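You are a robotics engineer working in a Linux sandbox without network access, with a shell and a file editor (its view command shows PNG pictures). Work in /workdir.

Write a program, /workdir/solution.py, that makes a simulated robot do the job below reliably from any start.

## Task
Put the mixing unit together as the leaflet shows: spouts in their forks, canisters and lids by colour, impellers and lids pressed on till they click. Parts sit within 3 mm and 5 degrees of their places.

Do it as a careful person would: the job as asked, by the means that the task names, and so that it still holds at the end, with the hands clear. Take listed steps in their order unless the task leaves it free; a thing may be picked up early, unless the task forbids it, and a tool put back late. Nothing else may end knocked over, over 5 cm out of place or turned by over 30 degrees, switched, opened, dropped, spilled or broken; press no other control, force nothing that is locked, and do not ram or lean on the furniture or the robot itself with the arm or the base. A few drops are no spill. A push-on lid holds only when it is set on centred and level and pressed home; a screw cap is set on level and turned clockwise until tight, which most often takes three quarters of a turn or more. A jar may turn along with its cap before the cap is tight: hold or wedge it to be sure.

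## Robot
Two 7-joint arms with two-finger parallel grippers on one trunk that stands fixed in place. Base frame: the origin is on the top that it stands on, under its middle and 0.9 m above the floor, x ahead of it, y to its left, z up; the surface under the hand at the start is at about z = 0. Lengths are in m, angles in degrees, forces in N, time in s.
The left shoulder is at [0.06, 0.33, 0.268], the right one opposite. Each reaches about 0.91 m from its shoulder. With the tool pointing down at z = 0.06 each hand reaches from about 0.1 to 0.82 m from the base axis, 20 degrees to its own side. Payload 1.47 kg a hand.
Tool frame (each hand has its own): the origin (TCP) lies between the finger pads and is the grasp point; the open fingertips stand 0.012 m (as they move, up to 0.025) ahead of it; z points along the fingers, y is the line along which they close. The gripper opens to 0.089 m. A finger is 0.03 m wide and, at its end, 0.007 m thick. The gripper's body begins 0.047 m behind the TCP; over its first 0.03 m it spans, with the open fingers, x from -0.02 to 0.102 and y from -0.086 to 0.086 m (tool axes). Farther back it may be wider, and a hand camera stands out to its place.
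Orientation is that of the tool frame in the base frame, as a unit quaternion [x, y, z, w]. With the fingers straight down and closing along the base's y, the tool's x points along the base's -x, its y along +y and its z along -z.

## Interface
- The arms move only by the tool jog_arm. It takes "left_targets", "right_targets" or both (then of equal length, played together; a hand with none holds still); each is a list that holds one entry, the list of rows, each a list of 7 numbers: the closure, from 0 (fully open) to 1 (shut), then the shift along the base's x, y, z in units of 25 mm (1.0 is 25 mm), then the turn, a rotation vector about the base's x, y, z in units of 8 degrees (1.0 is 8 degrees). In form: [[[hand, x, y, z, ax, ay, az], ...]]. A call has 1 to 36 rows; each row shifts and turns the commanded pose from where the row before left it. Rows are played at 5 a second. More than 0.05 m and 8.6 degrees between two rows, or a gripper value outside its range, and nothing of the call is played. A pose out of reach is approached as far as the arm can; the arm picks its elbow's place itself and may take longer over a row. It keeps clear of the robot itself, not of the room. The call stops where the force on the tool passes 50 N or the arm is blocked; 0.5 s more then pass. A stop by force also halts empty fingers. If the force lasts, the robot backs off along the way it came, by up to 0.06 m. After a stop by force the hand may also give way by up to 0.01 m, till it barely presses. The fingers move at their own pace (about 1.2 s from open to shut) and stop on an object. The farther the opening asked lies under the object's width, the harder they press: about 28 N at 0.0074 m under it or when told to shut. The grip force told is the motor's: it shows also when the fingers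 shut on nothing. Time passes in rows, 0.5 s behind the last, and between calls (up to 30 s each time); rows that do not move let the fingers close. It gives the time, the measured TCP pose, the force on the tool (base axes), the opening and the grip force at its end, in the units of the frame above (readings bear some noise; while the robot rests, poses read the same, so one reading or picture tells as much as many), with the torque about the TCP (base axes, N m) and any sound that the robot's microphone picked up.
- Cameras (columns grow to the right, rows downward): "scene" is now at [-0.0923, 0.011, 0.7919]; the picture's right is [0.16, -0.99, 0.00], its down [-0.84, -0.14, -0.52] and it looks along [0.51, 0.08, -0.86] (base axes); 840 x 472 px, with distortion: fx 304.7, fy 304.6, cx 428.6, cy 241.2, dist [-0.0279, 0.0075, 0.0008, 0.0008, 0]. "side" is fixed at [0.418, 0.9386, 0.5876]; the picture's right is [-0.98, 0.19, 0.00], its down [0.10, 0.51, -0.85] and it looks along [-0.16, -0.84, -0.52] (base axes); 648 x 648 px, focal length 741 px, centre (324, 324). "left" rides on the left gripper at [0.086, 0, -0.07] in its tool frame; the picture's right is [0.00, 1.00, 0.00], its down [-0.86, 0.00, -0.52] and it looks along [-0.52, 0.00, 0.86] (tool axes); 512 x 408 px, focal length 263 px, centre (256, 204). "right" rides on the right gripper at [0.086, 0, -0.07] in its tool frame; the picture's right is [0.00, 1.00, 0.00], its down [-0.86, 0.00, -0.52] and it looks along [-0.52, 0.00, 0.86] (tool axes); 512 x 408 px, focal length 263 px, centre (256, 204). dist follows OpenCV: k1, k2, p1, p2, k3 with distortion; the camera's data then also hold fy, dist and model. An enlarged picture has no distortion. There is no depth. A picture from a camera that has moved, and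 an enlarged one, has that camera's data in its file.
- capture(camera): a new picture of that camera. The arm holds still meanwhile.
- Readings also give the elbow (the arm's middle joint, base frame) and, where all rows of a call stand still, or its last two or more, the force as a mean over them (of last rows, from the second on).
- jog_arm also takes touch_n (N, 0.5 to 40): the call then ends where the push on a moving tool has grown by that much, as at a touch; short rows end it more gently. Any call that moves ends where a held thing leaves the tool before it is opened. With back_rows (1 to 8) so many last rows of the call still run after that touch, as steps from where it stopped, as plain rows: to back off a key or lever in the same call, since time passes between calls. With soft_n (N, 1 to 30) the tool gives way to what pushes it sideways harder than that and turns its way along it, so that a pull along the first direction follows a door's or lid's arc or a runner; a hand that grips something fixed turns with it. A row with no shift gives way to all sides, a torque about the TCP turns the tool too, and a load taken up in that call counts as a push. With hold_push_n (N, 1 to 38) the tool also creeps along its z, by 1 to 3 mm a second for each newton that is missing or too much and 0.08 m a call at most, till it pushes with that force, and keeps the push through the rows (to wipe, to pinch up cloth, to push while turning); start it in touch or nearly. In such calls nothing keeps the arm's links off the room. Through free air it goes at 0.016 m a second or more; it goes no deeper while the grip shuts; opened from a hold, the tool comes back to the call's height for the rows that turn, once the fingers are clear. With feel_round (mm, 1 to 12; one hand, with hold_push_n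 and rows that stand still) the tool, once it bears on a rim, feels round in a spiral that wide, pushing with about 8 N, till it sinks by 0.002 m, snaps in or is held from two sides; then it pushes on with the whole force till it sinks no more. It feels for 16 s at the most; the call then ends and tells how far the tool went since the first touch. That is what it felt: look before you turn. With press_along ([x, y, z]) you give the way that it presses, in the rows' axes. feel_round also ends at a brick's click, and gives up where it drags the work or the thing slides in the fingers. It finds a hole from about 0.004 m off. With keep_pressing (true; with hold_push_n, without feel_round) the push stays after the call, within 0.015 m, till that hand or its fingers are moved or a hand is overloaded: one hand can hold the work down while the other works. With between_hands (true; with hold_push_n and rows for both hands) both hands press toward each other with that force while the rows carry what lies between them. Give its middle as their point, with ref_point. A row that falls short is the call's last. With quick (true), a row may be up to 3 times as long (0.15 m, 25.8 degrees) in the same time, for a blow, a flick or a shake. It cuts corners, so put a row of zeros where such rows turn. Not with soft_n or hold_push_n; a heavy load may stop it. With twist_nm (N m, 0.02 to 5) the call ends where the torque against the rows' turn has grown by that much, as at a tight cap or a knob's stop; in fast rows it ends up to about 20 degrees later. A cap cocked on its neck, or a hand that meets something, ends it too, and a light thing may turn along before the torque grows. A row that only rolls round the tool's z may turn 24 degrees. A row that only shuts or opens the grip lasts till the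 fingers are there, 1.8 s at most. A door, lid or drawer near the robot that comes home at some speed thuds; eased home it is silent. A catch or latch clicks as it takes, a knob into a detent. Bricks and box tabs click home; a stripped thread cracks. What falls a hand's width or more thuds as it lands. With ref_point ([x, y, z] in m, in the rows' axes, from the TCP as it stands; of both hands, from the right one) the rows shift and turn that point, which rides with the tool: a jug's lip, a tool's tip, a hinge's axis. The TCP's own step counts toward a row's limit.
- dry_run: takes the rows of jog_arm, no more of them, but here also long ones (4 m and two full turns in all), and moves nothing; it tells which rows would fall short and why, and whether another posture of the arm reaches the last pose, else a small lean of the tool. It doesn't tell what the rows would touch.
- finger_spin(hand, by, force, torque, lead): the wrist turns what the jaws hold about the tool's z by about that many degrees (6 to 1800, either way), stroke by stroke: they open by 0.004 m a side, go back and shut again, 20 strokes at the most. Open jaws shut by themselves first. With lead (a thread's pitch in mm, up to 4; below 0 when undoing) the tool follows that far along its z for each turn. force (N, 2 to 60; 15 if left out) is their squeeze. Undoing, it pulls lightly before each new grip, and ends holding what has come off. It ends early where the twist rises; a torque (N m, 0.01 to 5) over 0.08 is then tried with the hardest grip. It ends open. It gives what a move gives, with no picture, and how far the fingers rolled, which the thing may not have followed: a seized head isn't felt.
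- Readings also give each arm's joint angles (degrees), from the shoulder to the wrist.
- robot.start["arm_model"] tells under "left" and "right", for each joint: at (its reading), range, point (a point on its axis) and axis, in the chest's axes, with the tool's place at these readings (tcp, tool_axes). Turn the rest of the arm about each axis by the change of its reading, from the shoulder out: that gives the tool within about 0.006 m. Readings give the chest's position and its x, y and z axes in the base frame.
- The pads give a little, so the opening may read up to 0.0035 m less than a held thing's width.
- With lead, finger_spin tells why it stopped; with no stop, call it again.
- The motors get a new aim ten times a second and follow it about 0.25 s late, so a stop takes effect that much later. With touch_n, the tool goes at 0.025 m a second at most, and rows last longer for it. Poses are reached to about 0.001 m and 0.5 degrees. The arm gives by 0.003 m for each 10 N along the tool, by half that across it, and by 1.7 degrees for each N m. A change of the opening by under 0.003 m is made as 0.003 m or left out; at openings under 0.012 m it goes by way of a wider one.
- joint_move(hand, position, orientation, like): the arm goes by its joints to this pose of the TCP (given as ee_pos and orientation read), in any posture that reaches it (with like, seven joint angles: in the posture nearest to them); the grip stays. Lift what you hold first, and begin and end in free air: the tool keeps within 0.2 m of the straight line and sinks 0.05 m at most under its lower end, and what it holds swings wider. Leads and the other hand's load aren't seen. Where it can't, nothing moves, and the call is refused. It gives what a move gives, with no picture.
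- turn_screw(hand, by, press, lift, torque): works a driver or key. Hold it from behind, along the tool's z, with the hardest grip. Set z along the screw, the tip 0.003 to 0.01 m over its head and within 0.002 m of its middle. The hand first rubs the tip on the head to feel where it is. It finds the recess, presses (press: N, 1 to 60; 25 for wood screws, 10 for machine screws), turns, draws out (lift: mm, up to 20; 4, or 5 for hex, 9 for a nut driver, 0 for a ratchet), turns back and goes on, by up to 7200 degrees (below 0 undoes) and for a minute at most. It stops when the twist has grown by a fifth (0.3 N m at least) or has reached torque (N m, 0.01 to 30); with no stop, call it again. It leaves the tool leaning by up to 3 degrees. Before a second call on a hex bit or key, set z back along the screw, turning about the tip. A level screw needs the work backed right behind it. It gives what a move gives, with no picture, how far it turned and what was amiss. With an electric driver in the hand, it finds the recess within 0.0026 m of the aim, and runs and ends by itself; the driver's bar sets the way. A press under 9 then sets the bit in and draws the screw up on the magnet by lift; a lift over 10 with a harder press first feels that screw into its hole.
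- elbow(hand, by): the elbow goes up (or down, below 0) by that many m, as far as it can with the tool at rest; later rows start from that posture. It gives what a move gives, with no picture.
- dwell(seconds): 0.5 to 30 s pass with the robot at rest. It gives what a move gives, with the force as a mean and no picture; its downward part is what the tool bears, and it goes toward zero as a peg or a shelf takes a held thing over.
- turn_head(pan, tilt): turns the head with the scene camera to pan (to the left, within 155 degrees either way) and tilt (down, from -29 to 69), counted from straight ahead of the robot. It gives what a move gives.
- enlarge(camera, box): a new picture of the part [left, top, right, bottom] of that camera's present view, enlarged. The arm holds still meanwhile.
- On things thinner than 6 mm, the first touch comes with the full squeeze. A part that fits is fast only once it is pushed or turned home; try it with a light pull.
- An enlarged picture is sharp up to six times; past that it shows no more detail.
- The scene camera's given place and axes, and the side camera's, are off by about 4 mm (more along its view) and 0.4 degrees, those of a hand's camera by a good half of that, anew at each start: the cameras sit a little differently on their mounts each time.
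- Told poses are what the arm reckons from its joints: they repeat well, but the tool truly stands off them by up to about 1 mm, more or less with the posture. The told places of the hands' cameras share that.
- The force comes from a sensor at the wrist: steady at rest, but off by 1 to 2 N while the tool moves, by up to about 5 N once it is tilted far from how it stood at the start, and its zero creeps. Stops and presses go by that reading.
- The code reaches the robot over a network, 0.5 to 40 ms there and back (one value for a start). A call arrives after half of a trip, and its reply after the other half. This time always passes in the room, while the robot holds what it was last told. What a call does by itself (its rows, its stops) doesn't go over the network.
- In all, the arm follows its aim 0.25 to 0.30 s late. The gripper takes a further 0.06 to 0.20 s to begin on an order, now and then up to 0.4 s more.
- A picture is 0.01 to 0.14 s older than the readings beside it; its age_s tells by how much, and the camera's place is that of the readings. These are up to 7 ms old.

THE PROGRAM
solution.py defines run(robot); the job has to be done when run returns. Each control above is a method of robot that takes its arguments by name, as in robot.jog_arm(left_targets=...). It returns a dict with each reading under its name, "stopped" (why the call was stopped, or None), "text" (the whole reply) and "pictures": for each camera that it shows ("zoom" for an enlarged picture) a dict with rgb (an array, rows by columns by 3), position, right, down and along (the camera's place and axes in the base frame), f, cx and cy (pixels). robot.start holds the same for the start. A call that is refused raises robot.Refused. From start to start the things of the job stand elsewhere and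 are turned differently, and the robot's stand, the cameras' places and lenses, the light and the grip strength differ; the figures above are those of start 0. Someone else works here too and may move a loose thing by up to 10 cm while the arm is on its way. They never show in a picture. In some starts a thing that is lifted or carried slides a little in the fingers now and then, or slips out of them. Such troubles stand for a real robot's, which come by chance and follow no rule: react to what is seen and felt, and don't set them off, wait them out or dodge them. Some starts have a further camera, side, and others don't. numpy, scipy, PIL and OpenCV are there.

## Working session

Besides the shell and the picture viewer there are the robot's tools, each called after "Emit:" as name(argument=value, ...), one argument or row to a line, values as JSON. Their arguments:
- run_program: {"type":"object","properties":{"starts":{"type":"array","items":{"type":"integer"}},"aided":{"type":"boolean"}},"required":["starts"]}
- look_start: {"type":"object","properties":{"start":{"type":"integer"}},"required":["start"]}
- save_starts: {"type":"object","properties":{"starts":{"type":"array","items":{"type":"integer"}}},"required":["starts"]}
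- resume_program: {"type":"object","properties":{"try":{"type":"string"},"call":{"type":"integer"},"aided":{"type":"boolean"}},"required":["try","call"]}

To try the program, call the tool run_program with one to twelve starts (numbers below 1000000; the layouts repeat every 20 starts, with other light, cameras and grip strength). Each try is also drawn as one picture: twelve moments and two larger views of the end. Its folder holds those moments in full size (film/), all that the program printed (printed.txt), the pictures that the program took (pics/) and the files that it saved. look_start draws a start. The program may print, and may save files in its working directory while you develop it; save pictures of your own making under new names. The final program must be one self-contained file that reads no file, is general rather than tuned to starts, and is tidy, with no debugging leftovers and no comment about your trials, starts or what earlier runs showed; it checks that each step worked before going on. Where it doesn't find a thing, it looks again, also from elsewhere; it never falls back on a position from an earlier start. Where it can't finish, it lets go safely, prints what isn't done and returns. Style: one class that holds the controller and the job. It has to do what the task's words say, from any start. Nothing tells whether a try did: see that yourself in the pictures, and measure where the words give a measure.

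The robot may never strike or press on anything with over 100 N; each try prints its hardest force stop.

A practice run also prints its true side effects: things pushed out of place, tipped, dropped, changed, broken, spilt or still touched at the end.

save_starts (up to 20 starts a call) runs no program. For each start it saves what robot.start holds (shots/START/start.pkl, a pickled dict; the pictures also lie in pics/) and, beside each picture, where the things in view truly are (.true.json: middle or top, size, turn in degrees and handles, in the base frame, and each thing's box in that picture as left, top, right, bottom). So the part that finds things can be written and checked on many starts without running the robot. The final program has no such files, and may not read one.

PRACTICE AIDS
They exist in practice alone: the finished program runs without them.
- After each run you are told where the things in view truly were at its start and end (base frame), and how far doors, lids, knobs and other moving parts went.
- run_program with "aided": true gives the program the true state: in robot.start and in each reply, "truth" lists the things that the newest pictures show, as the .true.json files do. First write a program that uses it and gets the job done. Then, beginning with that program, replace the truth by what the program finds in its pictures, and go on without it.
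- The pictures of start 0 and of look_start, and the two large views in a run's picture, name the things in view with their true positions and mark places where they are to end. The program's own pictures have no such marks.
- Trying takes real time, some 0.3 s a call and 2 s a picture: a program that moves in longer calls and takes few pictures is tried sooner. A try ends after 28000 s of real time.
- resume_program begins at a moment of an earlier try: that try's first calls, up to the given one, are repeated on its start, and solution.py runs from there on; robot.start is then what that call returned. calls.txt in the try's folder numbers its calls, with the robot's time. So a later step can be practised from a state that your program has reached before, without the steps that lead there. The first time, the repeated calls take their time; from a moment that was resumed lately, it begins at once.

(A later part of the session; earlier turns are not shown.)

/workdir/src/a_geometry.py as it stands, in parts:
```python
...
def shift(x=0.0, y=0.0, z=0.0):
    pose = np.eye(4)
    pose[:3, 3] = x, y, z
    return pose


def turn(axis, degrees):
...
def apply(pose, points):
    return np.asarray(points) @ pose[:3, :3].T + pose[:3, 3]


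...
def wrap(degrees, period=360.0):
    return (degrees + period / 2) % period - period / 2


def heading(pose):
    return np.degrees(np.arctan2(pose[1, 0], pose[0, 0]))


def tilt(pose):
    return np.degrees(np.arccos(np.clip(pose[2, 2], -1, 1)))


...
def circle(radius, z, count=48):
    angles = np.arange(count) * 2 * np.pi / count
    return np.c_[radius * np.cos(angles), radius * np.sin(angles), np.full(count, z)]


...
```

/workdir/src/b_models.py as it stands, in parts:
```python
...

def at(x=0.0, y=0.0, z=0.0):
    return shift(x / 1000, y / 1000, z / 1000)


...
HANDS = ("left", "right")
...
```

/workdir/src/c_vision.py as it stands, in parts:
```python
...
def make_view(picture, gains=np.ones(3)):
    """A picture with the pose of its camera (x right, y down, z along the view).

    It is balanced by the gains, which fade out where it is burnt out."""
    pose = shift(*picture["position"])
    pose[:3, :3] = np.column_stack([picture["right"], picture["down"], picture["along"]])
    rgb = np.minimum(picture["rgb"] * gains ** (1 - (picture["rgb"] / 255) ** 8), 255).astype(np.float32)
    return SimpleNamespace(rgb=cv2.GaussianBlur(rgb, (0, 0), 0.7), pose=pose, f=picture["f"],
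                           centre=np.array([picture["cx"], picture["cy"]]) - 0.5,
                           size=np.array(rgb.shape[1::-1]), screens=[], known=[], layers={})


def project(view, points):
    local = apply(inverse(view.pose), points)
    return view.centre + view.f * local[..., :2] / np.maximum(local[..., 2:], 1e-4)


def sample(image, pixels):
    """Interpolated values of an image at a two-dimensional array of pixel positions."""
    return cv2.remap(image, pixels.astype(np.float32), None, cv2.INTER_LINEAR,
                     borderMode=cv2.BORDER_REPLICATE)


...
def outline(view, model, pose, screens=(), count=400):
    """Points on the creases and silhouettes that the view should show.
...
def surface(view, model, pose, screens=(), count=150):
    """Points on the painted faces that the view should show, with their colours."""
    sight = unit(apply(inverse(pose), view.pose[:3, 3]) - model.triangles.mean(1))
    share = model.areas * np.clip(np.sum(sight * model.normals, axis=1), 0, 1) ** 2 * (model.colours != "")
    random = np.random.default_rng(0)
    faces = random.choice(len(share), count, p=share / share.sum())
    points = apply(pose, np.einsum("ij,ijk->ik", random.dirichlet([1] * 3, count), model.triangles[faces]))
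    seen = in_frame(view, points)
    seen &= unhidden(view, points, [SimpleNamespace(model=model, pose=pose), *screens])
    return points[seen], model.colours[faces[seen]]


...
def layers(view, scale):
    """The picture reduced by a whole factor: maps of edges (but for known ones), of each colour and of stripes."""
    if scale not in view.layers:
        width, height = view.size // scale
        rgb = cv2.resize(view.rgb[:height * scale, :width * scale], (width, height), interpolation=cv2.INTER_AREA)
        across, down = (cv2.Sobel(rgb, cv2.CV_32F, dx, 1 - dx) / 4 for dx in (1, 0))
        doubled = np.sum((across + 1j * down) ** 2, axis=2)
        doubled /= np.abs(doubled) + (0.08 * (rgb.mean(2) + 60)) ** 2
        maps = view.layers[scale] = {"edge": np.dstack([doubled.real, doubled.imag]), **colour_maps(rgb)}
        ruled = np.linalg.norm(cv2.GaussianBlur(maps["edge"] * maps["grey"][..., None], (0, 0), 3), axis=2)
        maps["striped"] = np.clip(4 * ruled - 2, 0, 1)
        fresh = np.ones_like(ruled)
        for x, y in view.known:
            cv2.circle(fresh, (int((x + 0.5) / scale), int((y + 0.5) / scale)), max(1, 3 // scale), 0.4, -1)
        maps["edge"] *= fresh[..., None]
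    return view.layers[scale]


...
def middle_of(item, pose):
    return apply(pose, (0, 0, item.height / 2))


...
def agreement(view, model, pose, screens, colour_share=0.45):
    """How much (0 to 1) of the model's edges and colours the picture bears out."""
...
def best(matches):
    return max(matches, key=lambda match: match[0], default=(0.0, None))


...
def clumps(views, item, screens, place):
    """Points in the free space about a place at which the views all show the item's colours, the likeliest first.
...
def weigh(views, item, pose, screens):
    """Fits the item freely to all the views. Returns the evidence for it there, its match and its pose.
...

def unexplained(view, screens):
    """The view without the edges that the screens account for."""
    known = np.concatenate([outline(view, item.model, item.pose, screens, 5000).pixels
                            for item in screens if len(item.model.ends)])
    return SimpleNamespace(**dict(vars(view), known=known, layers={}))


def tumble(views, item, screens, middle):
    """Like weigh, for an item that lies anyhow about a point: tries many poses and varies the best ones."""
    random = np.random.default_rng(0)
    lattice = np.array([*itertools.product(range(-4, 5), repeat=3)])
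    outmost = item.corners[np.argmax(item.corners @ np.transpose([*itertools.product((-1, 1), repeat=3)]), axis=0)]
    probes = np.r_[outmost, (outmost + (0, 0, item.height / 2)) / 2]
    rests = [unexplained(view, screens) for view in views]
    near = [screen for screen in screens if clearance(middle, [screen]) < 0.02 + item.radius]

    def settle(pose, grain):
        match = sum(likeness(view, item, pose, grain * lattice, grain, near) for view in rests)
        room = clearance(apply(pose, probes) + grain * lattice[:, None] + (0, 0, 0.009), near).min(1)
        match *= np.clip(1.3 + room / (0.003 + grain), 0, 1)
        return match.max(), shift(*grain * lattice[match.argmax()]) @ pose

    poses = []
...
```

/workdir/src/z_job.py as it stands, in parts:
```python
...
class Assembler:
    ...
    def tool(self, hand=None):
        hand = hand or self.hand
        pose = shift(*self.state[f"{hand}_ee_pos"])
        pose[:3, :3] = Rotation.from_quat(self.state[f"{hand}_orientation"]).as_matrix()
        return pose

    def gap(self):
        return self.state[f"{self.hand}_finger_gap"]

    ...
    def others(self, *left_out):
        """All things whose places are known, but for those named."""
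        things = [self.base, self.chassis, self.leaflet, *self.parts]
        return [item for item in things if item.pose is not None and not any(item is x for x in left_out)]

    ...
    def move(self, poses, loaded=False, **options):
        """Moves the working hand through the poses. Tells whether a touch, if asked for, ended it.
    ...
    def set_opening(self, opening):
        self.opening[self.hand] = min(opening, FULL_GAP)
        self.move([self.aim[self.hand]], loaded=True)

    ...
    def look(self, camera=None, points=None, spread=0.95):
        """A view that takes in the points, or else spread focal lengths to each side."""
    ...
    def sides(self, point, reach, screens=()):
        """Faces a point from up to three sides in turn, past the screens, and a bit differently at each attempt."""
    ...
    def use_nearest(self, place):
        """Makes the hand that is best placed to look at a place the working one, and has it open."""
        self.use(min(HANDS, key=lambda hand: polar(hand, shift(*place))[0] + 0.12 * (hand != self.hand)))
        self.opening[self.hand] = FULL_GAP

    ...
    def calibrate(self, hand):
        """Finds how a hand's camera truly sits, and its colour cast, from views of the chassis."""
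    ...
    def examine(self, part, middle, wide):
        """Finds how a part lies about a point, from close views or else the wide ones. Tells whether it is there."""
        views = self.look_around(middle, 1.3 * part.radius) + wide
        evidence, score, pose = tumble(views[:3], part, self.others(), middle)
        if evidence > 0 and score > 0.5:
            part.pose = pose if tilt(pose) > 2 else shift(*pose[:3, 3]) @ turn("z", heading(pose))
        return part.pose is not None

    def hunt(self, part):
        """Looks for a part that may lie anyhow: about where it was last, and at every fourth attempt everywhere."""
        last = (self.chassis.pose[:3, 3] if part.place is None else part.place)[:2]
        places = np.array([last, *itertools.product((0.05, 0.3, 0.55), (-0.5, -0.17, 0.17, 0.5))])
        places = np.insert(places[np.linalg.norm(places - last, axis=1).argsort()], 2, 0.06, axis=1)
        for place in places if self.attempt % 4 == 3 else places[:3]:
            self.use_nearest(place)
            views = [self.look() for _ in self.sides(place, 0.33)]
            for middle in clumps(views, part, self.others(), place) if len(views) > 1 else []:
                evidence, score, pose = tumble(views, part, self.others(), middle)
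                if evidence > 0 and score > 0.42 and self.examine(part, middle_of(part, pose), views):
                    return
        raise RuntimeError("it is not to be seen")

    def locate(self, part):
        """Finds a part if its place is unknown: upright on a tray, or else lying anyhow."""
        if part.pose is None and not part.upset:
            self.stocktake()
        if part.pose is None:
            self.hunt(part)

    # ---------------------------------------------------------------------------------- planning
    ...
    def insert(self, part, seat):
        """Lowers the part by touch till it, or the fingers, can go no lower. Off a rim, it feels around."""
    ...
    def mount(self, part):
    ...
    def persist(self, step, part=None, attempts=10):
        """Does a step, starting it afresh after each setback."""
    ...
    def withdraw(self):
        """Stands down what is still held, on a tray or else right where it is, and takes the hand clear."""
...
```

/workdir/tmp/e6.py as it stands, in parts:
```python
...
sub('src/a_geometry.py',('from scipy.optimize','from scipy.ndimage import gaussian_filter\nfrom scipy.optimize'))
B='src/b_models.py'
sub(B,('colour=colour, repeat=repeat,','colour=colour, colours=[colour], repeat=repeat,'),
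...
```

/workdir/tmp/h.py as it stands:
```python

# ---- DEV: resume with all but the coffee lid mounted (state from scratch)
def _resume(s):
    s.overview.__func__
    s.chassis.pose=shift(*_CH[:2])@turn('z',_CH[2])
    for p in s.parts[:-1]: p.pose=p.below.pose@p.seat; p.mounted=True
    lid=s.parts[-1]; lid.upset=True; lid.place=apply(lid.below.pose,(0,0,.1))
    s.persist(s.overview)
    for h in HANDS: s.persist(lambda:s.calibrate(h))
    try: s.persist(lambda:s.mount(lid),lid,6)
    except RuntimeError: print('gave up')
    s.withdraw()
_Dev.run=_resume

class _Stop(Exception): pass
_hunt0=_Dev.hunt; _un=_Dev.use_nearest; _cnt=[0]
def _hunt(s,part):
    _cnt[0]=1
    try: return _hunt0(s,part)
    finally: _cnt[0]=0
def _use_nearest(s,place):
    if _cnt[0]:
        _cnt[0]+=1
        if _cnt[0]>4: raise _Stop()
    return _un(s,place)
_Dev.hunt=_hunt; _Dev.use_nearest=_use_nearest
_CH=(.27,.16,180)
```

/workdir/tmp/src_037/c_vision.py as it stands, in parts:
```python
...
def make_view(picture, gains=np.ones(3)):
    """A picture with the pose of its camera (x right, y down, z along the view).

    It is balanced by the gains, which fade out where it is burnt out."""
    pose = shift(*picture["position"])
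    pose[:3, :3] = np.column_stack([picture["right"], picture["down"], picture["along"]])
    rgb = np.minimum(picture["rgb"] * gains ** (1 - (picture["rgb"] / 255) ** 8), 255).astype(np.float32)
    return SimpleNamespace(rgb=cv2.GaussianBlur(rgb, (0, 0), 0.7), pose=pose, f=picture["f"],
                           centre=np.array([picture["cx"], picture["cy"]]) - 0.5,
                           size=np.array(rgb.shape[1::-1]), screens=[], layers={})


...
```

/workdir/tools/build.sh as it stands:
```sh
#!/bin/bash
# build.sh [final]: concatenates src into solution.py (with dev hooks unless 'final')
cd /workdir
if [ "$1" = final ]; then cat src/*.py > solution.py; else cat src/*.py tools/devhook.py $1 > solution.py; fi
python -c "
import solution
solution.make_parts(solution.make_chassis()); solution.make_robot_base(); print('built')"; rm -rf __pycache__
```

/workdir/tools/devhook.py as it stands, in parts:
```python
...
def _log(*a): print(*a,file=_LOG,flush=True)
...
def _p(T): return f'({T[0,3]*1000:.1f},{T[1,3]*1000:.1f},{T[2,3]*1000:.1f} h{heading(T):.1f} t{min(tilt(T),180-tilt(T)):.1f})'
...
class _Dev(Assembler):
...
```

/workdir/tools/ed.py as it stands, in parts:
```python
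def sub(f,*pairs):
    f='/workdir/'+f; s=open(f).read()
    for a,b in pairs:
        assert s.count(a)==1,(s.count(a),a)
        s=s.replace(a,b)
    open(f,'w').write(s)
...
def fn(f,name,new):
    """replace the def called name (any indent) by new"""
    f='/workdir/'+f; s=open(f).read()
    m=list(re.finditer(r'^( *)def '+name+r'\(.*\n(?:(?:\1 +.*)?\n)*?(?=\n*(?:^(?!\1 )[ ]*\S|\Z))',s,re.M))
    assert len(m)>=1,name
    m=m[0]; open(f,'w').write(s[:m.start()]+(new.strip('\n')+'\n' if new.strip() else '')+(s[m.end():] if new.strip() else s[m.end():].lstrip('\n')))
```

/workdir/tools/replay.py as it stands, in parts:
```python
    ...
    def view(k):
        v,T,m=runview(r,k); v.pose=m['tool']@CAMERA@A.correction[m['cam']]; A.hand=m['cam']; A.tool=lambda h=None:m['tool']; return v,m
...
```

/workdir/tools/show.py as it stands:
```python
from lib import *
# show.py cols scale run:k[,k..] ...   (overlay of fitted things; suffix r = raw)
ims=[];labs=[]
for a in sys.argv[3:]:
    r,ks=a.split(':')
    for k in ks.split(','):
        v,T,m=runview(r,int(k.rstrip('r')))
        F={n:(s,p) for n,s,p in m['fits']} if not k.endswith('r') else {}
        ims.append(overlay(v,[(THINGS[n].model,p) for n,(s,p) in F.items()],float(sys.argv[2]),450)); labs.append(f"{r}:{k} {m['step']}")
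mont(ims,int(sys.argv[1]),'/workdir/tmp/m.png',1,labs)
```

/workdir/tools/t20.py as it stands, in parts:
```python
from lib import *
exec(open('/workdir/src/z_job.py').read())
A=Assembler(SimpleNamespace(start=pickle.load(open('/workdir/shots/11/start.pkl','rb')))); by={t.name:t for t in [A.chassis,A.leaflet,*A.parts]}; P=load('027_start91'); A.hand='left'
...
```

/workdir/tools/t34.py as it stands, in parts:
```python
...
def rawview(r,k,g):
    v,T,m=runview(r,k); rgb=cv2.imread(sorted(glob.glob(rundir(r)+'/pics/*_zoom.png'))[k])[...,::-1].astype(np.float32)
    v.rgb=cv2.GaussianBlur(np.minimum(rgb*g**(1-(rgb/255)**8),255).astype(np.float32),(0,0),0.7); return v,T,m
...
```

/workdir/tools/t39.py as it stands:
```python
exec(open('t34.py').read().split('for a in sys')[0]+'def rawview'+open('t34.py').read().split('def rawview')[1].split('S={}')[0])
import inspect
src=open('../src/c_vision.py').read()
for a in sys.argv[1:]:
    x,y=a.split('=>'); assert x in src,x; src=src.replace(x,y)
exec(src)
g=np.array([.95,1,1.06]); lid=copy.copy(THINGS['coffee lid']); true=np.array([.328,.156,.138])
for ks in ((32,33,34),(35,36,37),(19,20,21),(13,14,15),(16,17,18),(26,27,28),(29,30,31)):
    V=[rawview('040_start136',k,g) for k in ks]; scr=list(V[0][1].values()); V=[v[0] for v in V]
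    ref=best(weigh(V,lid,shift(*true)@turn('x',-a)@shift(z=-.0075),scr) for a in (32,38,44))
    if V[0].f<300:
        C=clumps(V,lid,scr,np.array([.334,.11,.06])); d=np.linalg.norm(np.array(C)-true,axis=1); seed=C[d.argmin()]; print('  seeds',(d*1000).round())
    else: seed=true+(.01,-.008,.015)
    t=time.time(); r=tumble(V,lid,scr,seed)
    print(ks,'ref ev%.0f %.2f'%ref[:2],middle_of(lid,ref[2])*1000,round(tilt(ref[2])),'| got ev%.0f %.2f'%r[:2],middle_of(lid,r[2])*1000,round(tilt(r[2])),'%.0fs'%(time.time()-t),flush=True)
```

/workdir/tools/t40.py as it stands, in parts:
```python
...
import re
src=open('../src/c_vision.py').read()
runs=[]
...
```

View /workdir/tmp/m.png

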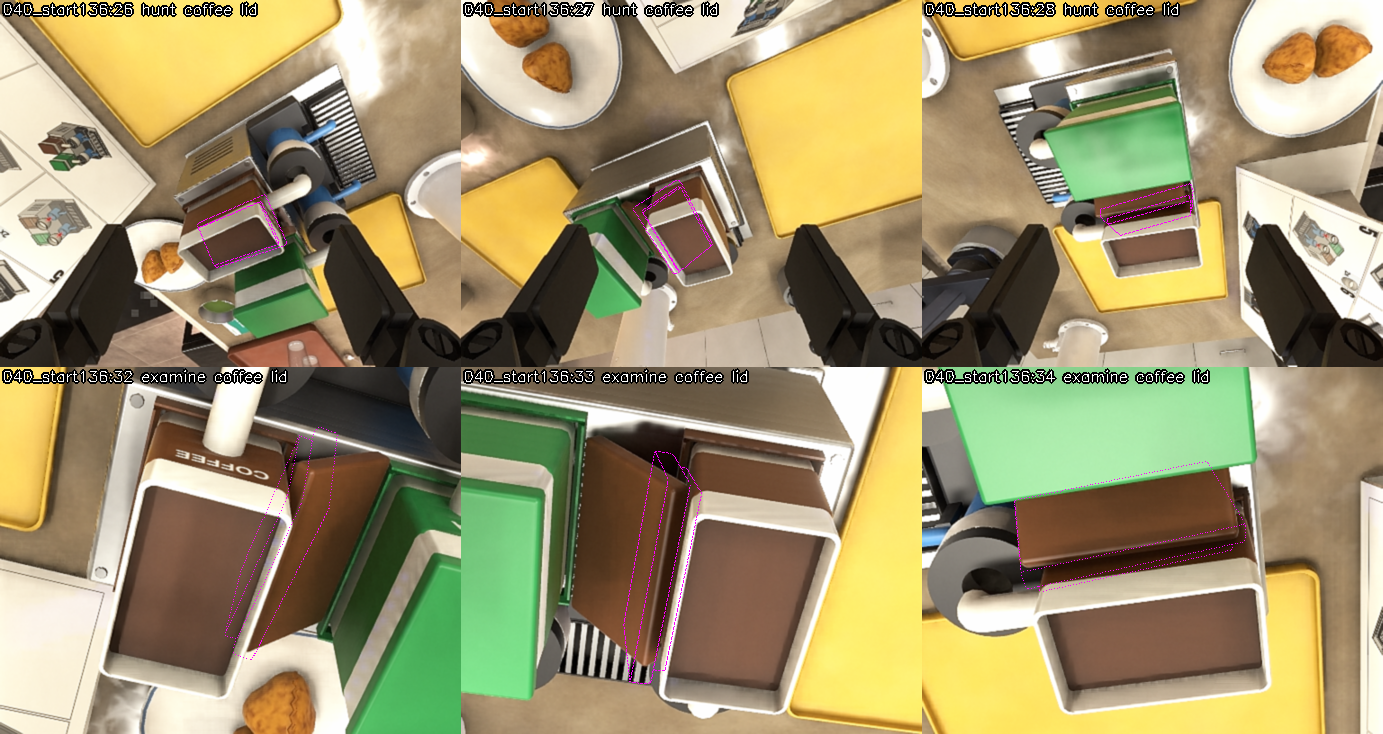

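```bash
cd /workdir; cd tools; export OMP_NUM_THREADS=1; cat > t41.py <<'E'
exec(open('t39.py').read().split('for ks in')[0])
V=[rawview('040_start136',k,g) for k in (32,33,34)]; T=V[0][1]; scr=list(T.values()); V=[v[0] for v in V]
ref=best(weigh(V,lid,shift(*true)@turn('x',-a)@shift(z=-.0075),scr) for a in (32,38,44))
for v in V:
    sp,c=surface(v,lid.model,ref[2],scr,300); rgb=sample(v.rgb,project(v,sp)[:,None])
    print('edges %.2f'%agreement(v,lid.model,ref[2],scr,0),'all %.2f'%agreement(v,lid.model,ref[2],scr,.7),np.percentile(cv2.cvtColor(rgb,cv2.COLOR_RGB2HSV)[:,0],[10,50,90],axis=0).T.tolist())
nook=apply(T['chassis'].pose,(-.064,0,.145))
for s in range(6):
    exec(src.replace('random = np.random.default_rng(0)\n    lattice',f'random = np.random.default_rng({s})\n    lattice'))
    r=tumble(V,lid,scr,nook+(0.004*(s-2),0,0)); print('got ev%.0f %.2f'%r[:2],middle_of(lid,r[2])*1000,round(tilt(r[2])),flush=True)
E
A='turn("z", random.uniform(0, 360)) @ slope=>turn("z", random.choice([random.uniform(0, 360), heading(near[0].pose)+90*random.integers(4)])) @ slope'
(python t41.py "scale), 0.4, -1)=>scale), 1, -1)" > ../tmp/t40a.txt 2>&1 &);  python t41.py "scale), 0.4, -1)=>scale), 1, -1)" "$A" | cut -c1-260; sleep 5; echo; tail -6 ../tmp/t40a.txt
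```

```text
edges 0.53 all 0.32 [[23.675367546081542, 26.1971435546875, 30.347932434082036], [0.6153113961219787, 0.6547289192676544, 0.683669012784958], [49.74073486328125, 71.81352996826172, 85.30167541503906]]
edges 0.71 all 0.50 [[22.979816436767578, 25.764460563659668, 27.28484535217285], [0.5970656871795654, 0.6347487270832062, 0.6678377687931061], [51.75268745422363, 72.48855972290039, 96.61981964111328]]
edges 0.79 all 0.64 [[23.30434455871582, 24.690153121948242, 25.900578117370603], [0.5767673850059509, 0.624247282743454, 0.6509673774242402], [70.09183807373047, 81.10730743408203, 92.41288757324219]]
got ev67 0.50 [328.63 155.89 136.5 ] 42
got ev67 0.50 [328.63 155.89 136.51] 42
got ev66 0.50 [328.64 155.89 136.51] 42
got ev67 0.50 [328.64 155.89 136.52] 42
got ev66 0.50 [328.64 155.89 136.51] 42
got ev67 0.50 [328.63 155.9  136.51] 42

got ev67 0.50 [328.63 155.89 136.5 ] 42
got ev67 0.50 [328.63 155.89 136.51] 42
got ev67 0.50 [328.63 155.89 136.5 ] 42
got ev65 0.50 [328.64 155.89 136.51] 42
got ev67 0.50 [328.63 155.89 136.51] 42
got ev67 0.50 [328.63 155.9  136.51] 42
```

```bash
cd /workdir; python - <<'E'
import re,glob
for d in sorted(glob.glob('runs/0[234]*/log.txt')):
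    if d<'runs/024': continue
    ex=False; out=[]
    for l in open(d):
        if l.startswith(' examine'): ex=True
        m=re.match(r'\s+tumble (.*) seed \[(.*)\] ev (\S+) (\S+) ',l)
        if m and ex:
            ex=False
            if float(m[3])>0 and 0.36<float(m[4])<0.6: out.append((m[1].split()[-1],int(m[3]),float(m[4])))
    if out: print(d,out)
E
grep -h corr runs/038_start136/log.txt runs/040_start136/log.txt | cut -c1-250
```

```text
runs/024_start63/log.txt [('lid', 124, 0.55)]
runs/024_start64/log.txt [('impeller', 45, 0.54), ('impeller', 67, 0.55)]
runs/024_start66/log.txt [('pan', 16, 0.58), ('pan', 32, 0.43), ('pan', 29, 0.52), ('pan', 14, 0.55), ('pan', 23, 0.51)]
runs/024_start72/log.txt [('impeller', 2, 0.54)]
runs/024_start79/log.txt [('funnel', 159, 0.57)]
runs/026_start60/log.txt [('pan', 287, 0.47)]
runs/027_start89/log.txt [('chamber', 57, 0.4), ('chamber', 67, 0.41), ('chamber', 58, 0.4), ('chamber', 67, 0.41)]
runs/031_start91/log.txt [('lid', 131, 0.58)]
runs/036_start100/log.txt [('funnel', 47, 0.38), ('funnel', 43, 0.37), ('funnel', 56, 0.4), ('funnel', 120, 0.51), ('funnel', 65, 0.41), ('funnel', 65, 0.41), ('funnel', 41, 0.37), ('funnel', 69, 0.42), ('funnel', 49, 0.38), ('funnel', 50, 0.39), ('funnel', 54, 0.39), ('funnel', 68, 0.42), ('funnel', 97, 0.47), ('funnel', 82, 0.44), ('funnel', 84, 0.45), ('funnel', 129, 0.52), ('cover', 17, 0.44)]
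    corr [-0.1 2.3 5.1 -0.1 -0.0 0.0] chassis (270.0,160.1,0.0 h-180.0 t0.0) {'scene': [1.02, 1.01, 0.97], 'left': [0.95, 1.0, 1.06], 'right': [1.0, 1.0, 1.0]}
    corr [2.4 0.5 2.0 -0.1 0.1 -0.0] chassis (269.6,160.3,-0.0 h179.9 t0.0) {'scene': [1.02, 1.01, 0.97], 'left': [0.95, 1.0, 1.06], 'right': [1.03, 1.02, 0.95]}
    corr [-0.0 2.4 5.3 -0.2 -0.0 0.0] chassis (269.7,160.4,0.0 h-180.0 t0.0) {'scene': [1.03, 1.01, 0.96], 'left': [1.23, 1.3, 1.36], 'right': [1.0, 1.0, 1.0]}
    corr [3.0 -0.5 2.0 -0.2 0.0 -0.0] chassis (269.6,161.1,0.0 h180.0 t0.0) {'scene': [1.03, 1.01, 0.96], 'left': [1.23, 1.3, 1.36], 'right': [1.65, 1.62, 1.5]}
```

```bash
cd /workdir; python - <<'E'
import sys,re; sys.path.insert(0,'tools')
from ed import *
sub('src/c_vision.py',('''        fresh = np.ones_like(ruled)
        for x, y in view.known:
            cv2.circle(fresh, (int((x + 0.5) / scale), int((y + 0.5) / scale)), max(1, 3 // scale), 0.4, -1)
        maps["edge"] *= fresh[..., None]
''',''),(' (but for known ones)',''),('screens=[], known=[], layers','screens=[], layers'),
('''def unexplained(view, screens):
    """The view without the edges that the screens account for."""
    known = np.concatenate([outline(view, item.model, item.pose, screens, 5000).pixels
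                            for item in screens if len(item.model.ends)])
    return SimpleNamespace(**dict(vars(view), known=known, layers={}))


''',''),('''    rests = [unexplained(view, screens) for view in views]
''',''),('near) for view in rests)','near) for view in views)'))
sub('src/z_job.py',('if evidence > 0 and score > 0.5:','if evidence > 0 and score > 0.5 - 0.01 * self.attempt:'))
fn('src/z_job.py','hunt','''    def hunt(self, part):
        """Points at which a part may lie anyhow, each with wide views of it.

        They are sought about where it was last, and at every fourth attempt everywhere."""
        last = (self.chassis.pose[:3, 3] if part.place is None else part.place)[:2]
        places = np.array([last, *itertools.product((0.05, 0.3, 0.55), (-0.5, -0.17, 0.17, 0.5))])
        places = np.insert(places[np.linalg.norm(places - last, axis=1).argsort()], 2, 0.06, axis=1)
        for index, place in enumerate(places if self.attempt % 4 == 3 else places[:3]):
            self.use_nearest(place)
            views = [self.look() for _ in self.sides(place, 0.33)]
            for middle in clumps(views, part, self.others(), place) if len(views) > 1 else []:
                evidence, score, pose = tumble(views, part, self.others(), middle)
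                if evidence > 0 and score > 0.42:
                    yield middle_of(part, pose), views
            if views and not index and part.kind == "lid":
                yield apply(self.chassis.pose, BETWEEN_CANISTERS), views
''')
sub('src/z_job.py',('''        if part.pose is None:
            self.hunt(part)
''','''        if part.pose is None and not any(self.examine(part, *suspect) for suspect in self.hunt(part)):
            raise RuntimeError("it is not to be seen")
'''))
sub('src/b_models.py',('''def at(x=0.0''','''BETWEEN_CANISTERS = (-0.064, 0, 0.145)  # in metres; a nook on the chassis that few views show


def at(x=0.0'''))
E
cat > tmp/lim.py <<'E'

class _Stop(Exception): pass
_loc0=_Dev.locate
def _locate(s,part):
    try: return _loc0(s,part)
    except RuntimeError:
        if s.attempt>=2: raise _Stop()
        raise
_Dev.locate=_locate
E
cat > tools/scratch.py <<'E'

# ---- DEV: resume with all but the coffee lid mounted (state from scratch)
def _resume(s):
    s.chassis.pose=shift(*_CH[:2])@turn('z',_CH[2])
    for p in s.parts[:-1]: p.pose=p.below.pose@p.seat; p.mounted=True
    lid=s.parts[-1]; lid.upset=True; lid.place=apply(lid.below.pose,(0,0,.1))
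    s.persist(s.overview)
    for h in HANDS:
        s.persist(lambda:s.calibrate(h)); s.gains[h]/=s.gains[h].mean()
    try: s.persist(lambda:s.mount(lid),lid,8)
    except RuntimeError: print('gave up')
    s.withdraw()
_Dev.run=_resume
E
(cat tools/scratch.py tmp/lim.py; echo '_CH=(.27,.16,180)') > tmp/h.py; tools/build.sh tmp/h.py
```

```text
built
```

Emit:
resume_program(
  try="037_start136",
  call=417,
)

```text
start 136: the program ran to its end; ended at 824 s after 74 calls; force stops 0; side effects: none; picture: runs/041_start136/film.png
truly, at the start (base frame, m): mixer chassis middle [0.27, 0.16, 0.063], turned -90.0 degrees; mixer drip pan middle [0.184, 0.432, 0.014], turned -90.0 degrees; blue whipper chamber middle [0.204, -0.03, 0.025], turned -90.0 degrees; white mixer funnel middle [0.293, -0.025, 0.023], turned -90.0 degrees; black steam cover middle [0.38, -0.025, 0.012], turned -90.0 degrees; green tea canister middle [0.331, 0.43, 0.039], turned -90.0 degrees; blue whipper chamber middle [0.204, -0.115, 0.025], turned -90.0 degrees; white mixer funnel middle [0.293, -0.112, 0.023], turned -90.0 degrees; black steam cover middle [0.38, -0.112, 0.012], turned -90.0 degrees; brown coffee canister middle [0.331, 0.343, 0.039], turned -90.0 degrees; red impeller middle [0.19, -0.197, 0.015], turned -90.0 degrees; green canister lid middle [0.36, -0.2, 0.012], turned -90.0 degrees; red impeller middle [0.265, -0.197, 0.015], turned -90.0 degrees; brown canister lid middle [0.355, 0.517, 0.012], turned -90.0 degrees; mixing unit leaflet middle [0.555, -0.13, 0.133], turned -90.0 degrees; yellow draining tray middle [0.28, -0.11, 0.006], turned -90.0 degrees
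truly, at the end (base frame, m): mixer chassis middle [0.27, 0.16, 0.063], turned -90.0 degrees; mixer drip pan middle [0.182, 0.16, 0.018], turned 90.0 degrees; blue whipper chamber middle [0.231, 0.21, 0.061], turned -90.0 degrees; white mixer funnel middle [0.254, 0.11, 0.093], turned 95.0 degrees; black steam cover middle [0.254, 0.109, 0.114], turned 100.0 degrees; green tea canister middle [0.31, 0.21, 0.151], turned -90.0 degrees; blue whipper chamber middle [0.232, 0.11, 0.061], turned -90.0 degrees; white mixer funnel middle [0.252, 0.21, 0.093], turned 70.0 degrees; black steam cover middle [0.252, 0.21, 0.114], turned 70.0 degrees; brown coffee canister middle [0.31, 0.11, 0.151], turned -90.0 degrees; red impeller middle [0.252, 0.11, 0.059], turned 102.0 degrees; green canister lid middle [0.334, 0.21, 0.188], turned 90.0 degrees; brown canister lid middle [0.335, 0.11, 0.188], turned 89.0 degrees; chai jug middle [0.25, 0.741, 0.05], turned 90.0 degrees; chai glass middle [0.477, 0.676, 0.048], turned 90.0 degrees; chai glass middle [0.476, 0.774, 0.048], turned 93.0 degrees
survey: the chassis is not where it was
```

```bash
cd /workdir; grep -v "^  #\|reg " runs/041_start136/log.txt | cut -c1-150 | tail -42; (cat tools/scratch.py tmp/lim.py; echo '_CH=(.27,.11,180)') > tmp/h.py; tools/build.sh tmp/h.py
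```

```text
 overview  None
    disc leaflet 0.84 (574.0,-132.2,0.0 h179.6 t0.0) 3.3s
    disc chassis 0.36 (275.2,166.4,-0.0 h180.0 t0.0) 4.9s
 calibrate  right
 !! the chassis is not where it was
 recover  left
 overview  left
    disc chassis 0.34 (275.1,166.5,-0.0 h-179.9 t0.0) 5.0s
 calibrate  left
    corr [-0.4 1.8 4.5 -0.2 -0.0 -0.0] chassis (270.2,160.0,0.0 h-180.0 t0.0) {'scene': [1.03, 1.01, 0.96], 'left': [1.2, 1.26, 1.32], 'right': [1.0, 
 calibrate  left
    disc chassis 0.26 (272.6,162.5,-0.0 h179.7 t0.0) 2.4s
    corr [2.1 -0.8 1.8 -0.3 0.1 0.0] chassis (269.7,160.8,0.0 h179.8 t0.0) {'scene': [1.03, 1.01, 0.96], 'left': [0.95, 1.0, 1.05], 'right': [1.63, 1.
MOUNT COFFEE LID right
 hunt coffee lid right
    tumble coffee lid seed [334.0, 110.0, 202.0] ev 127 0.85 (334.5,110.1,181.4 h178.9 t0.0) T0 9.5s
 examine coffee lid left
    tumble coffee lid seed [335.0, 110.0, 189.0] ev 129 0.55 (334.4,110.1,180.8 h178.5 t1.1) T1 14.8s
 press coffee lid left
END mounted 13 sim 823.6 real 218 cpu 52
built
```

Emit:
resume_program(
  try="037_start138",
  call=406,
)

```text
start 138: the program ran to its end; ended at 823 s after 103 calls; force stops 0; side effects: none; picture: runs/042_start138/film.png
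truly, at the start (base frame, m): mixer chassis middle [0.27, 0.11, 0.063], turned -90.0 degrees; mixer drip pan middle [0.195, 0.36, 0.014], turned -90.0 degrees; blue whipper chamber middle [0.204, -0.08, 0.025], turned -90.0 degrees; white mixer funnel middle [0.293, -0.075, 0.023], turned -90.0 degrees; black steam cover middle [0.38, -0.075, 0.012], turned -90.0 degrees; green tea canister middle [0.331, 0.38, 0.039], turned -90.0 degrees; blue whipper chamber middle [0.204, -0.165, 0.025], turned -90.0 degrees; white mixer funnel middle [0.301, -0.148, 0.023], turned 173.0 degrees; black steam cover middle [0.396, -0.157, 0.012], turned 122.0 degrees; brown coffee canister middle [0.356, 0.297, 0.039], turned 92.0 degrees; red impeller middle [0.172, -0.248, 0.015], turned -75.0 degrees; green canister lid middle [0.36, -0.25, 0.012], turned -90.0 degrees; red impeller middle [0.25, -0.262, 0.015], turned -53.0 degrees; brown canister lid middle [0.355, 0.467, 0.012], turned -90.0 degrees; mixing unit leaflet middle [0.555, -0.18, 0.133], turned -90.0 degrees; yellow draining tray middle [0.28, -0.16, 0.006], turned -90.0 degrees
truly, at the end (base frame, m): mixer chassis middle [0.27, 0.11, 0.063], turned -90.0 degrees; mixer drip pan middle [0.182, 0.11, 0.018], turned 90.0 degrees; blue whipper chamber middle [0.232, 0.16, 0.061], turned -90.0 degrees; white mixer funnel middle [0.252, 0.061, 0.093], turned 70.0 degrees; black steam cover middle [0.253, 0.161, 0.114], turned 19.0 degrees; green tea canister middle [0.309, 0.161, 0.151], turned -90.0 degrees; blue whipper chamber middle [0.231, 0.061, 0.061], turned -90.0 degrees; white mixer funnel middle [0.253, 0.161, 0.093], turned -68.0 degrees; black steam cover middle [0.252, 0.061, 0.114], turned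 -128.0 degrees; brown coffee canister middle [0.309, 0.059, 0.151], turned -90.0 degrees; red impeller middle [0.252, 0.16, 0.059], turned 125.0 degrees; green canister lid middle [0.334, 0.161, 0.188], turned 90.0 degrees; red impeller middle [0.252, 0.06, 0.059], turned -133.0 degrees; brown canister lid middle [0.334, 0.059, 0.188], turned -90.0 degrees; chai jug middle [0.25, 0.691, 0.05], turned 90.0 degrees; sugar cube middle [0.243, 0.836, 0.01], turned 90.0 degrees
```

```bash
cd /workdir; grep -v "^  #\|reg " runs/042_start138/log.txt | cut -c1-130 | tail -32; sed -n '410,419p' runs/041_start136/calls.txt | cut -c1-200;  sed -n '410,419p' runs/037_start136/calls.txt | cut -c1-200; head -3 runs/041_start136/calls.txt | cut -c1-200
```

```text
 overview  None
    disc leaflet 0.66 (575.9,-177.1,0.0 h-179.7 t0.0) 10.4s
    disc chassis 0.33 (283.6,112.3,0.0 h-179.8 t0.0) 5.2s
 calibrate  right
    corr [-0.0 1.3 -0.6 -0.2 -0.0 -0.0] chassis (269.9,110.1,-0.0 h179.9 t0.0) {'scene': [1.04, 1.01, 0.95], 'left': [1.0, 1.01, 0
 calibrate  left
    corr [1.1 -2.2 -1.2 0.2 -0.0 -0.0] chassis (269.4,109.8,0.0 h-180.0 t0.0) {'scene': [1.04, 1.01, 0.95], 'left': [1.0, 1.01, 0.
MOUNT COFFEE LID right
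 hunt coffee lid right
    tumble coffee lid seed [334.0, 60.0, 194.0] ev 0 0.38 (331.5,58.6,161.5 h177.5 t12.3) T12 15.2s
    tumble coffee lid seed [342.0, 24.0, 138.0] ev 0 0.31 (341.5,59.1,152.3 h-90.8 t45.8) T46 13.8s
    tumble coffee lid seed [458.0, 268.0, 34.0] ev 36 0.83 (470.4,314.3,-2.4 h-87.1 t1.8) T2 8.0s
 examine coffee lid right
    tumble coffee lid seed [470.0, 314.0, 5.0] ev 35 0.82 (470.4,314.4,-2.5 h92.9 t1.5) T2 7.9s
 take coffee lid right
 approach coffee lid right
 note_clutter coffee lid right
    clutter 92
    pick left (471.9,279.5,30.2 h-87.2 t20.0) polar [  0.41   4.75 -92.  ]
    lean 20
 bring coffee lid left
 insert coffee lid left
    height 0.45
 let_go  left
 press coffee lid left
END mounted 13 sim 823.1 real 339 cpu 81
410 650.5 s jog_arm
411 650.5 s enlarge
412 652.4 s jog_arm
413 652.5 s enlarge
414 652.5 s dry_run
415 653.7 s jog_arm
416 653.8 s dry_run
417 660.0 s jog_arm
418 660.0 s capture
419 660.0 s capture
410 650.5 s jog_arm
411 650.5 s enlarge
412 652.4 s jog_arm
413 652.5 s enlarge
414 652.5 s dry_run
415 653.7 s jog_arm
416 653.8 s dry_run
417 660.1 s jog_arm
418 660.2 s dry_run
419 666.5 s jog_arm
1 5.5 s jog_arm
2 10.8 s jog_arm
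3 12.1 s turn_head
```

```bash
cd /workdir; grep -n "pic \|note_clutter\|pick" runs/042_start138/log.txt | sed -n '14,30p' | cut -c1-80;  python tools/show.py 3 0.8 042_start138:15,16,17,18,19,20
```

```text
77:  #65 pic 12 left f626
79:  #68 pic 13 left f628
83:  #72 pic 14 left f543
86:    pick left (471.9,279.5,30.2 h-87.2 t20.0) polar [  0.41   4.75 -92.  ]
88:  #75 pic 15 left f497
91:  #77 pic 16 left f502
97:  #82 pic 17 left f269
101:  #84 pic 18 left f483
111:  #90 pic 19 left f493Traceback (most recent call last):
  File "/workdir/tools/show.py", line 7, in <module>
    v,T,m=runview(r,int(k.rstrip('r')))
          ~~~~~~~^^^^^^^^^^^^^^^^^^^^^^
  File "/workdir/tools/lib.py", line 45, in runview
    d=rundir(r); m=pickle.load(open(d+'/pics.pkl','rb'))[k]
                   ~~~~~~~~~~~~~~~~~~~~~~~~~~~~~~~~~~~~~^^^
IndexError: list index out of range
```

View /workdir/tmp/m.png

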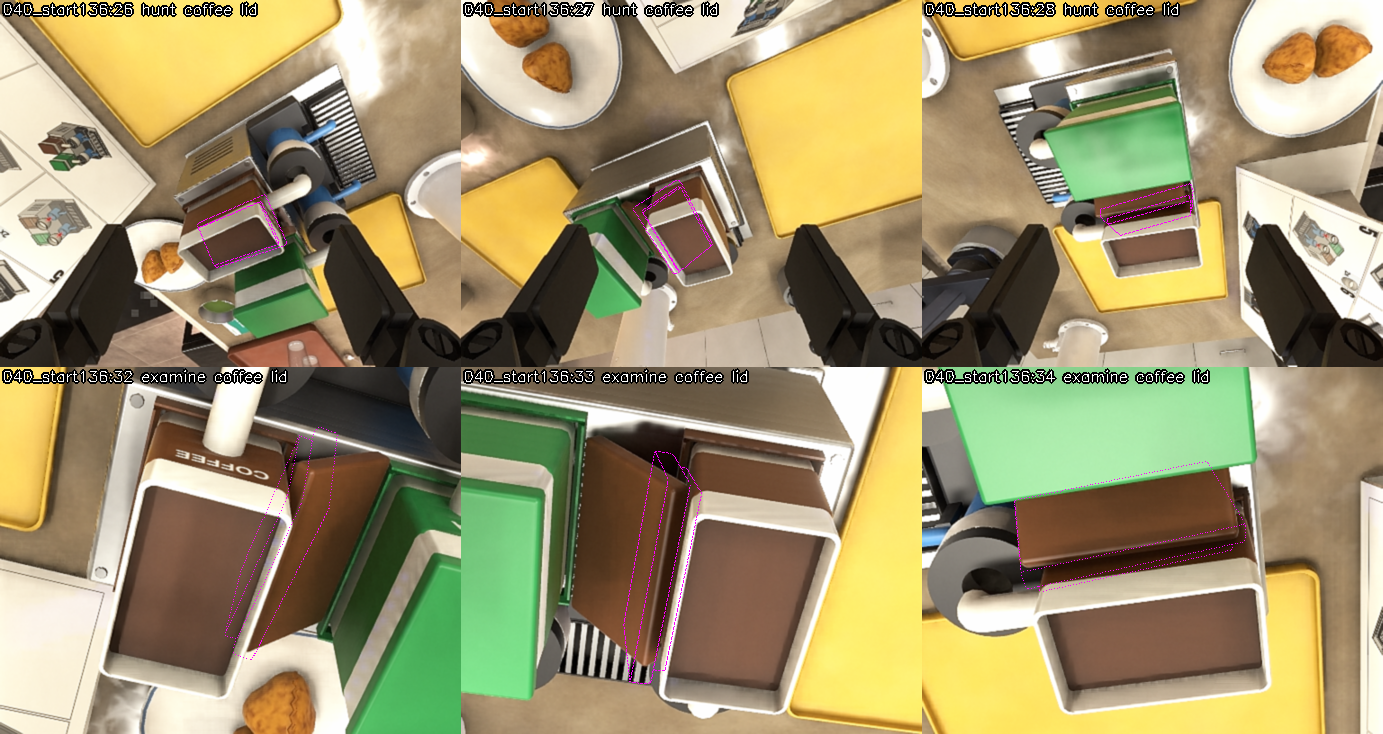

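```bash
cd /workdir; python tools/show.py 3 0.7 042_start138:12,15,16 && echo ok
```

```text
ok
```

View /workdir/tmp/m.png

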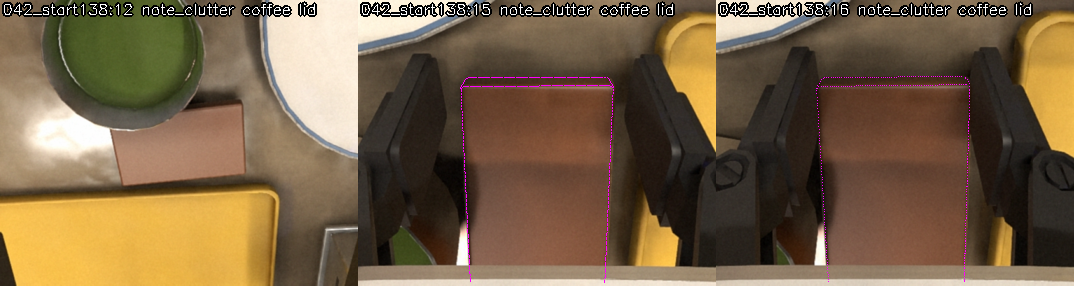

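```bash
cd /workdir; (cat tools/scratch.py tmp/lim.py; echo '_CH=(.27,.16,180)') > tmp/h.py; tools/build.sh tmp/h.py; sed -n '417,423p' runs/040_start136/calls.txt
```

```text
built
417 660.1 s jog_arm
418 660.1 s capture
419 660.2 s capture
420 660.2 s capture
421 666.9 s jog_arm
422 668.8 s jog_arm
423 669.8 s turn_head
```

Emit:
resume_program(
  try="040_start136",
  call=421,
)

```text
start 136: the program ran to its end; ended at 800 s after 59 calls; force stops 0; side effects: none; picture: runs/043_start136/film.png
truly, at the start (base frame, m): mixer chassis middle [0.27, 0.16, 0.063], turned -90.0 degrees; mixer drip pan middle [0.184, 0.432, 0.014], turned -90.0 degrees; blue whipper chamber middle [0.204, -0.03, 0.025], turned -90.0 degrees; white mixer funnel middle [0.293, -0.025, 0.023], turned -90.0 degrees; black steam cover middle [0.38, -0.025, 0.012], turned -90.0 degrees; green tea canister middle [0.331, 0.43, 0.039], turned -90.0 degrees; blue whipper chamber middle [0.204, -0.115, 0.025], turned -90.0 degrees; white mixer funnel middle [0.293, -0.112, 0.023], turned -90.0 degrees; black steam cover middle [0.38, -0.112, 0.012], turned -90.0 degrees; brown coffee canister middle [0.331, 0.343, 0.039], turned -90.0 degrees; red impeller middle [0.19, -0.197, 0.015], turned -90.0 degrees; green canister lid middle [0.36, -0.2, 0.012], turned -90.0 degrees; red impeller middle [0.265, -0.197, 0.015], turned -90.0 degrees; brown canister lid middle [0.355, 0.517, 0.012], turned -90.0 degrees; mixing unit leaflet middle [0.555, -0.13, 0.133], turned -90.0 degrees; yellow draining tray middle [0.28, -0.11, 0.006], turned -90.0 degrees
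truly, at the end (base frame, m): mixer chassis middle [0.27, 0.16, 0.063], turned -90.0 degrees; mixer drip pan middle [0.182, 0.16, 0.018], turned 90.0 degrees; blue whipper chamber middle [0.231, 0.21, 0.061], turned -90.0 degrees; white mixer funnel middle [0.254, 0.11, 0.093], turned 95.0 degrees; black steam cover middle [0.254, 0.109, 0.114], turned 100.0 degrees; green tea canister middle [0.31, 0.21, 0.151], turned -90.0 degrees; blue whipper chamber middle [0.232, 0.11, 0.061], turned -90.0 degrees; white mixer funnel middle [0.252, 0.21, 0.093], turned 70.0 degrees; black steam cover middle [0.252, 0.21, 0.114], turned 70.0 degrees; brown coffee canister middle [0.31, 0.11, 0.151], turned -90.0 degrees; green canister lid middle [0.334, 0.21, 0.188], turned 90.0 degrees; brown canister lid middle [0.335, 0.11, 0.188], turned 89.0 degrees; chai jug middle [0.25, 0.741, 0.05], turned 90.0 degrees; chai glass middle [0.477, 0.676, 0.048], turned 90.0 degrees; chai glass middle [0.476, 0.774, 0.048], turned 93.0 degrees; teaspoon middle [0.36, 0.861, 0.002], turned 105.0 degrees
```

```bash
cd /workdir; d=$(ls -d runs/*_start136 | tail -1); echo $d; grep -v "^  #\|reg " $d/log.txt | cut -c1-130 | tail -60
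```

```text
runs/043_start136
 overview  None
    disc leaflet 0.84 (574.0,-132.2,0.0 h179.6 t0.0) 3.4s
    disc chassis 0.35 (275.1,166.5,-0.0 h-179.9 t0.0) 5.1s
 calibrate  right
    corr [-0.4 2.0 4.1 -0.2 0.0 0.1] chassis (270.4,159.8,0.0 h179.9 t0.0) {'scene': [1.03, 1.01, 0.96], 'left': [1.16, 1.22, 1.28
 calibrate  left
    corr [2.3 -1.2 1.8 -0.2 0.1 0.0] chassis (269.2,160.7,0.0 h179.9 t0.0) {'scene': [1.03, 1.01, 0.96], 'left': [0.95, 1.0, 1.05]
MOUNT COFFEE LID right
 hunt coffee lid right
    tumble coffee lid seed [334.0, 110.0, 202.0] ev 127 0.85 (334.4,110.1,181.6 h178.7 t0.1) T0 9.4s
 examine coffee lid left
    tumble coffee lid seed [334.0, 110.0, 189.0] ev 202 0.69 (334.4,109.8,181.0 h178.6 t1.2) T1 14.5s
 press coffee lid left
END mounted 13 sim 800.3 real 201 cpu 44
```

```bash
cd /workdir; cat > tmp/stage.py <<'E'

_res0=_Dev.run
def _stage(s):
    s.hand=min(HANDS,key=lambda h:s.state[h+'_finger_gap']); s.opening[s.hand]=0
    s.chassis.pose=shift(*_CH[:2])@turn('z',_CH[2])
    for p in s.parts[:-1]: p.pose=p.below.pose@p.seat
    t=s.tool(); _log('stage',s.hand,_p(t),s.gap())
    g=t.copy(); g[:3,3]=(_SX,_SY,0.235); g=shift(*g[:3,3])@turn('z',wrap(-heading(t),180))@turn('x',_ROLL)@shift(*-g[:3,3])@g
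    s.move([shift(z=0.28-t[2,3])@t,shift(z=.045)@g,g]); s.set_opening(0.089); s.move([shift(z=.06)@g])
    _res0(s)
_Dev.run=_stage
E
(cat tools/scratch.py tmp/lim.py tmp/stage.py; echo '_CH=(.27,.16,180);_SX=.332;_SY=.147;_ROLL=0') > tmp/h.py; tools/build.sh tmp/h.py
```

```text
built
```

Emit:
resume_program(
  try="037_start136",
  call=415,
)

```text
start 136: the program ran to its end; ended at 1422 s after 234 calls; force stops 0; side effects: none; picture: runs/044_start136/film.png
truly, at the start (base frame, m): mixer chassis middle [0.27, 0.16, 0.063], turned -90.0 degrees; mixer drip pan middle [0.184, 0.432, 0.014], turned -90.0 degrees; blue whipper chamber middle [0.204, -0.03, 0.025], turned -90.0 degrees; white mixer funnel middle [0.293, -0.025, 0.023], turned -90.0 degrees; black steam cover middle [0.38, -0.025, 0.012], turned -90.0 degrees; green tea canister middle [0.331, 0.43, 0.039], turned -90.0 degrees; blue whipper chamber middle [0.204, -0.115, 0.025], turned -90.0 degrees; white mixer funnel middle [0.293, -0.112, 0.023], turned -90.0 degrees; black steam cover middle [0.38, -0.112, 0.012], turned -90.0 degrees; brown coffee canister middle [0.331, 0.343, 0.039], turned -90.0 degrees; red impeller middle [0.19, -0.197, 0.015], turned -90.0 degrees; green canister lid middle [0.36, -0.2, 0.012], turned -90.0 degrees; red impeller middle [0.265, -0.197, 0.015], turned -90.0 degrees; brown canister lid middle [0.355, 0.517, 0.012], turned -90.0 degrees; mixing unit leaflet middle [0.555, -0.13, 0.133], turned -90.0 degrees; yellow draining tray middle [0.28, -0.11, 0.006], turned -90.0 degrees
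truly, at the end (base frame, m): mixer chassis middle [0.27, 0.16, 0.063], turned -90.0 degrees; mixer drip pan middle [0.182, 0.16, 0.018], turned 90.0 degrees; blue whipper chamber middle [0.231, 0.21, 0.061], turned -90.0 degrees; white mixer funnel middle [0.254, 0.11, 0.093], turned 95.0 degrees; black steam cover middle [0.254, 0.109, 0.114], turned 100.0 degrees; green tea canister middle [0.31, 0.211, 0.151], turned -90.0 degrees; blue whipper chamber middle [0.232, 0.11, 0.061], turned -90.0 degrees; white mixer funnel middle [0.252, 0.21, 0.093], turned 70.0 degrees; black steam cover middle [0.252, 0.21, 0.114], turned 70.0 degrees; brown coffee canister middle [0.31, 0.11, 0.151], turned -90.0 degrees; red impeller middle [0.252, 0.11, 0.059], turned 102.0 degrees; green canister lid middle [0.334, 0.211, 0.188], turned 90.0 degrees; red impeller middle [0.252, 0.21, 0.059], turned 109.0 degrees; brown canister lid middle [0.327, 0.145, 0.143], turned -90.0 degrees; chutney bowl middle [0.54, 0.39, 0.019], turned 180.0 degrees; green meal card middle [0.57, 0.515, 0.0], turned 90.0 degrees
coffee lid: it is not to be seen
coffee lid: it is not to be seen
CRASH
```

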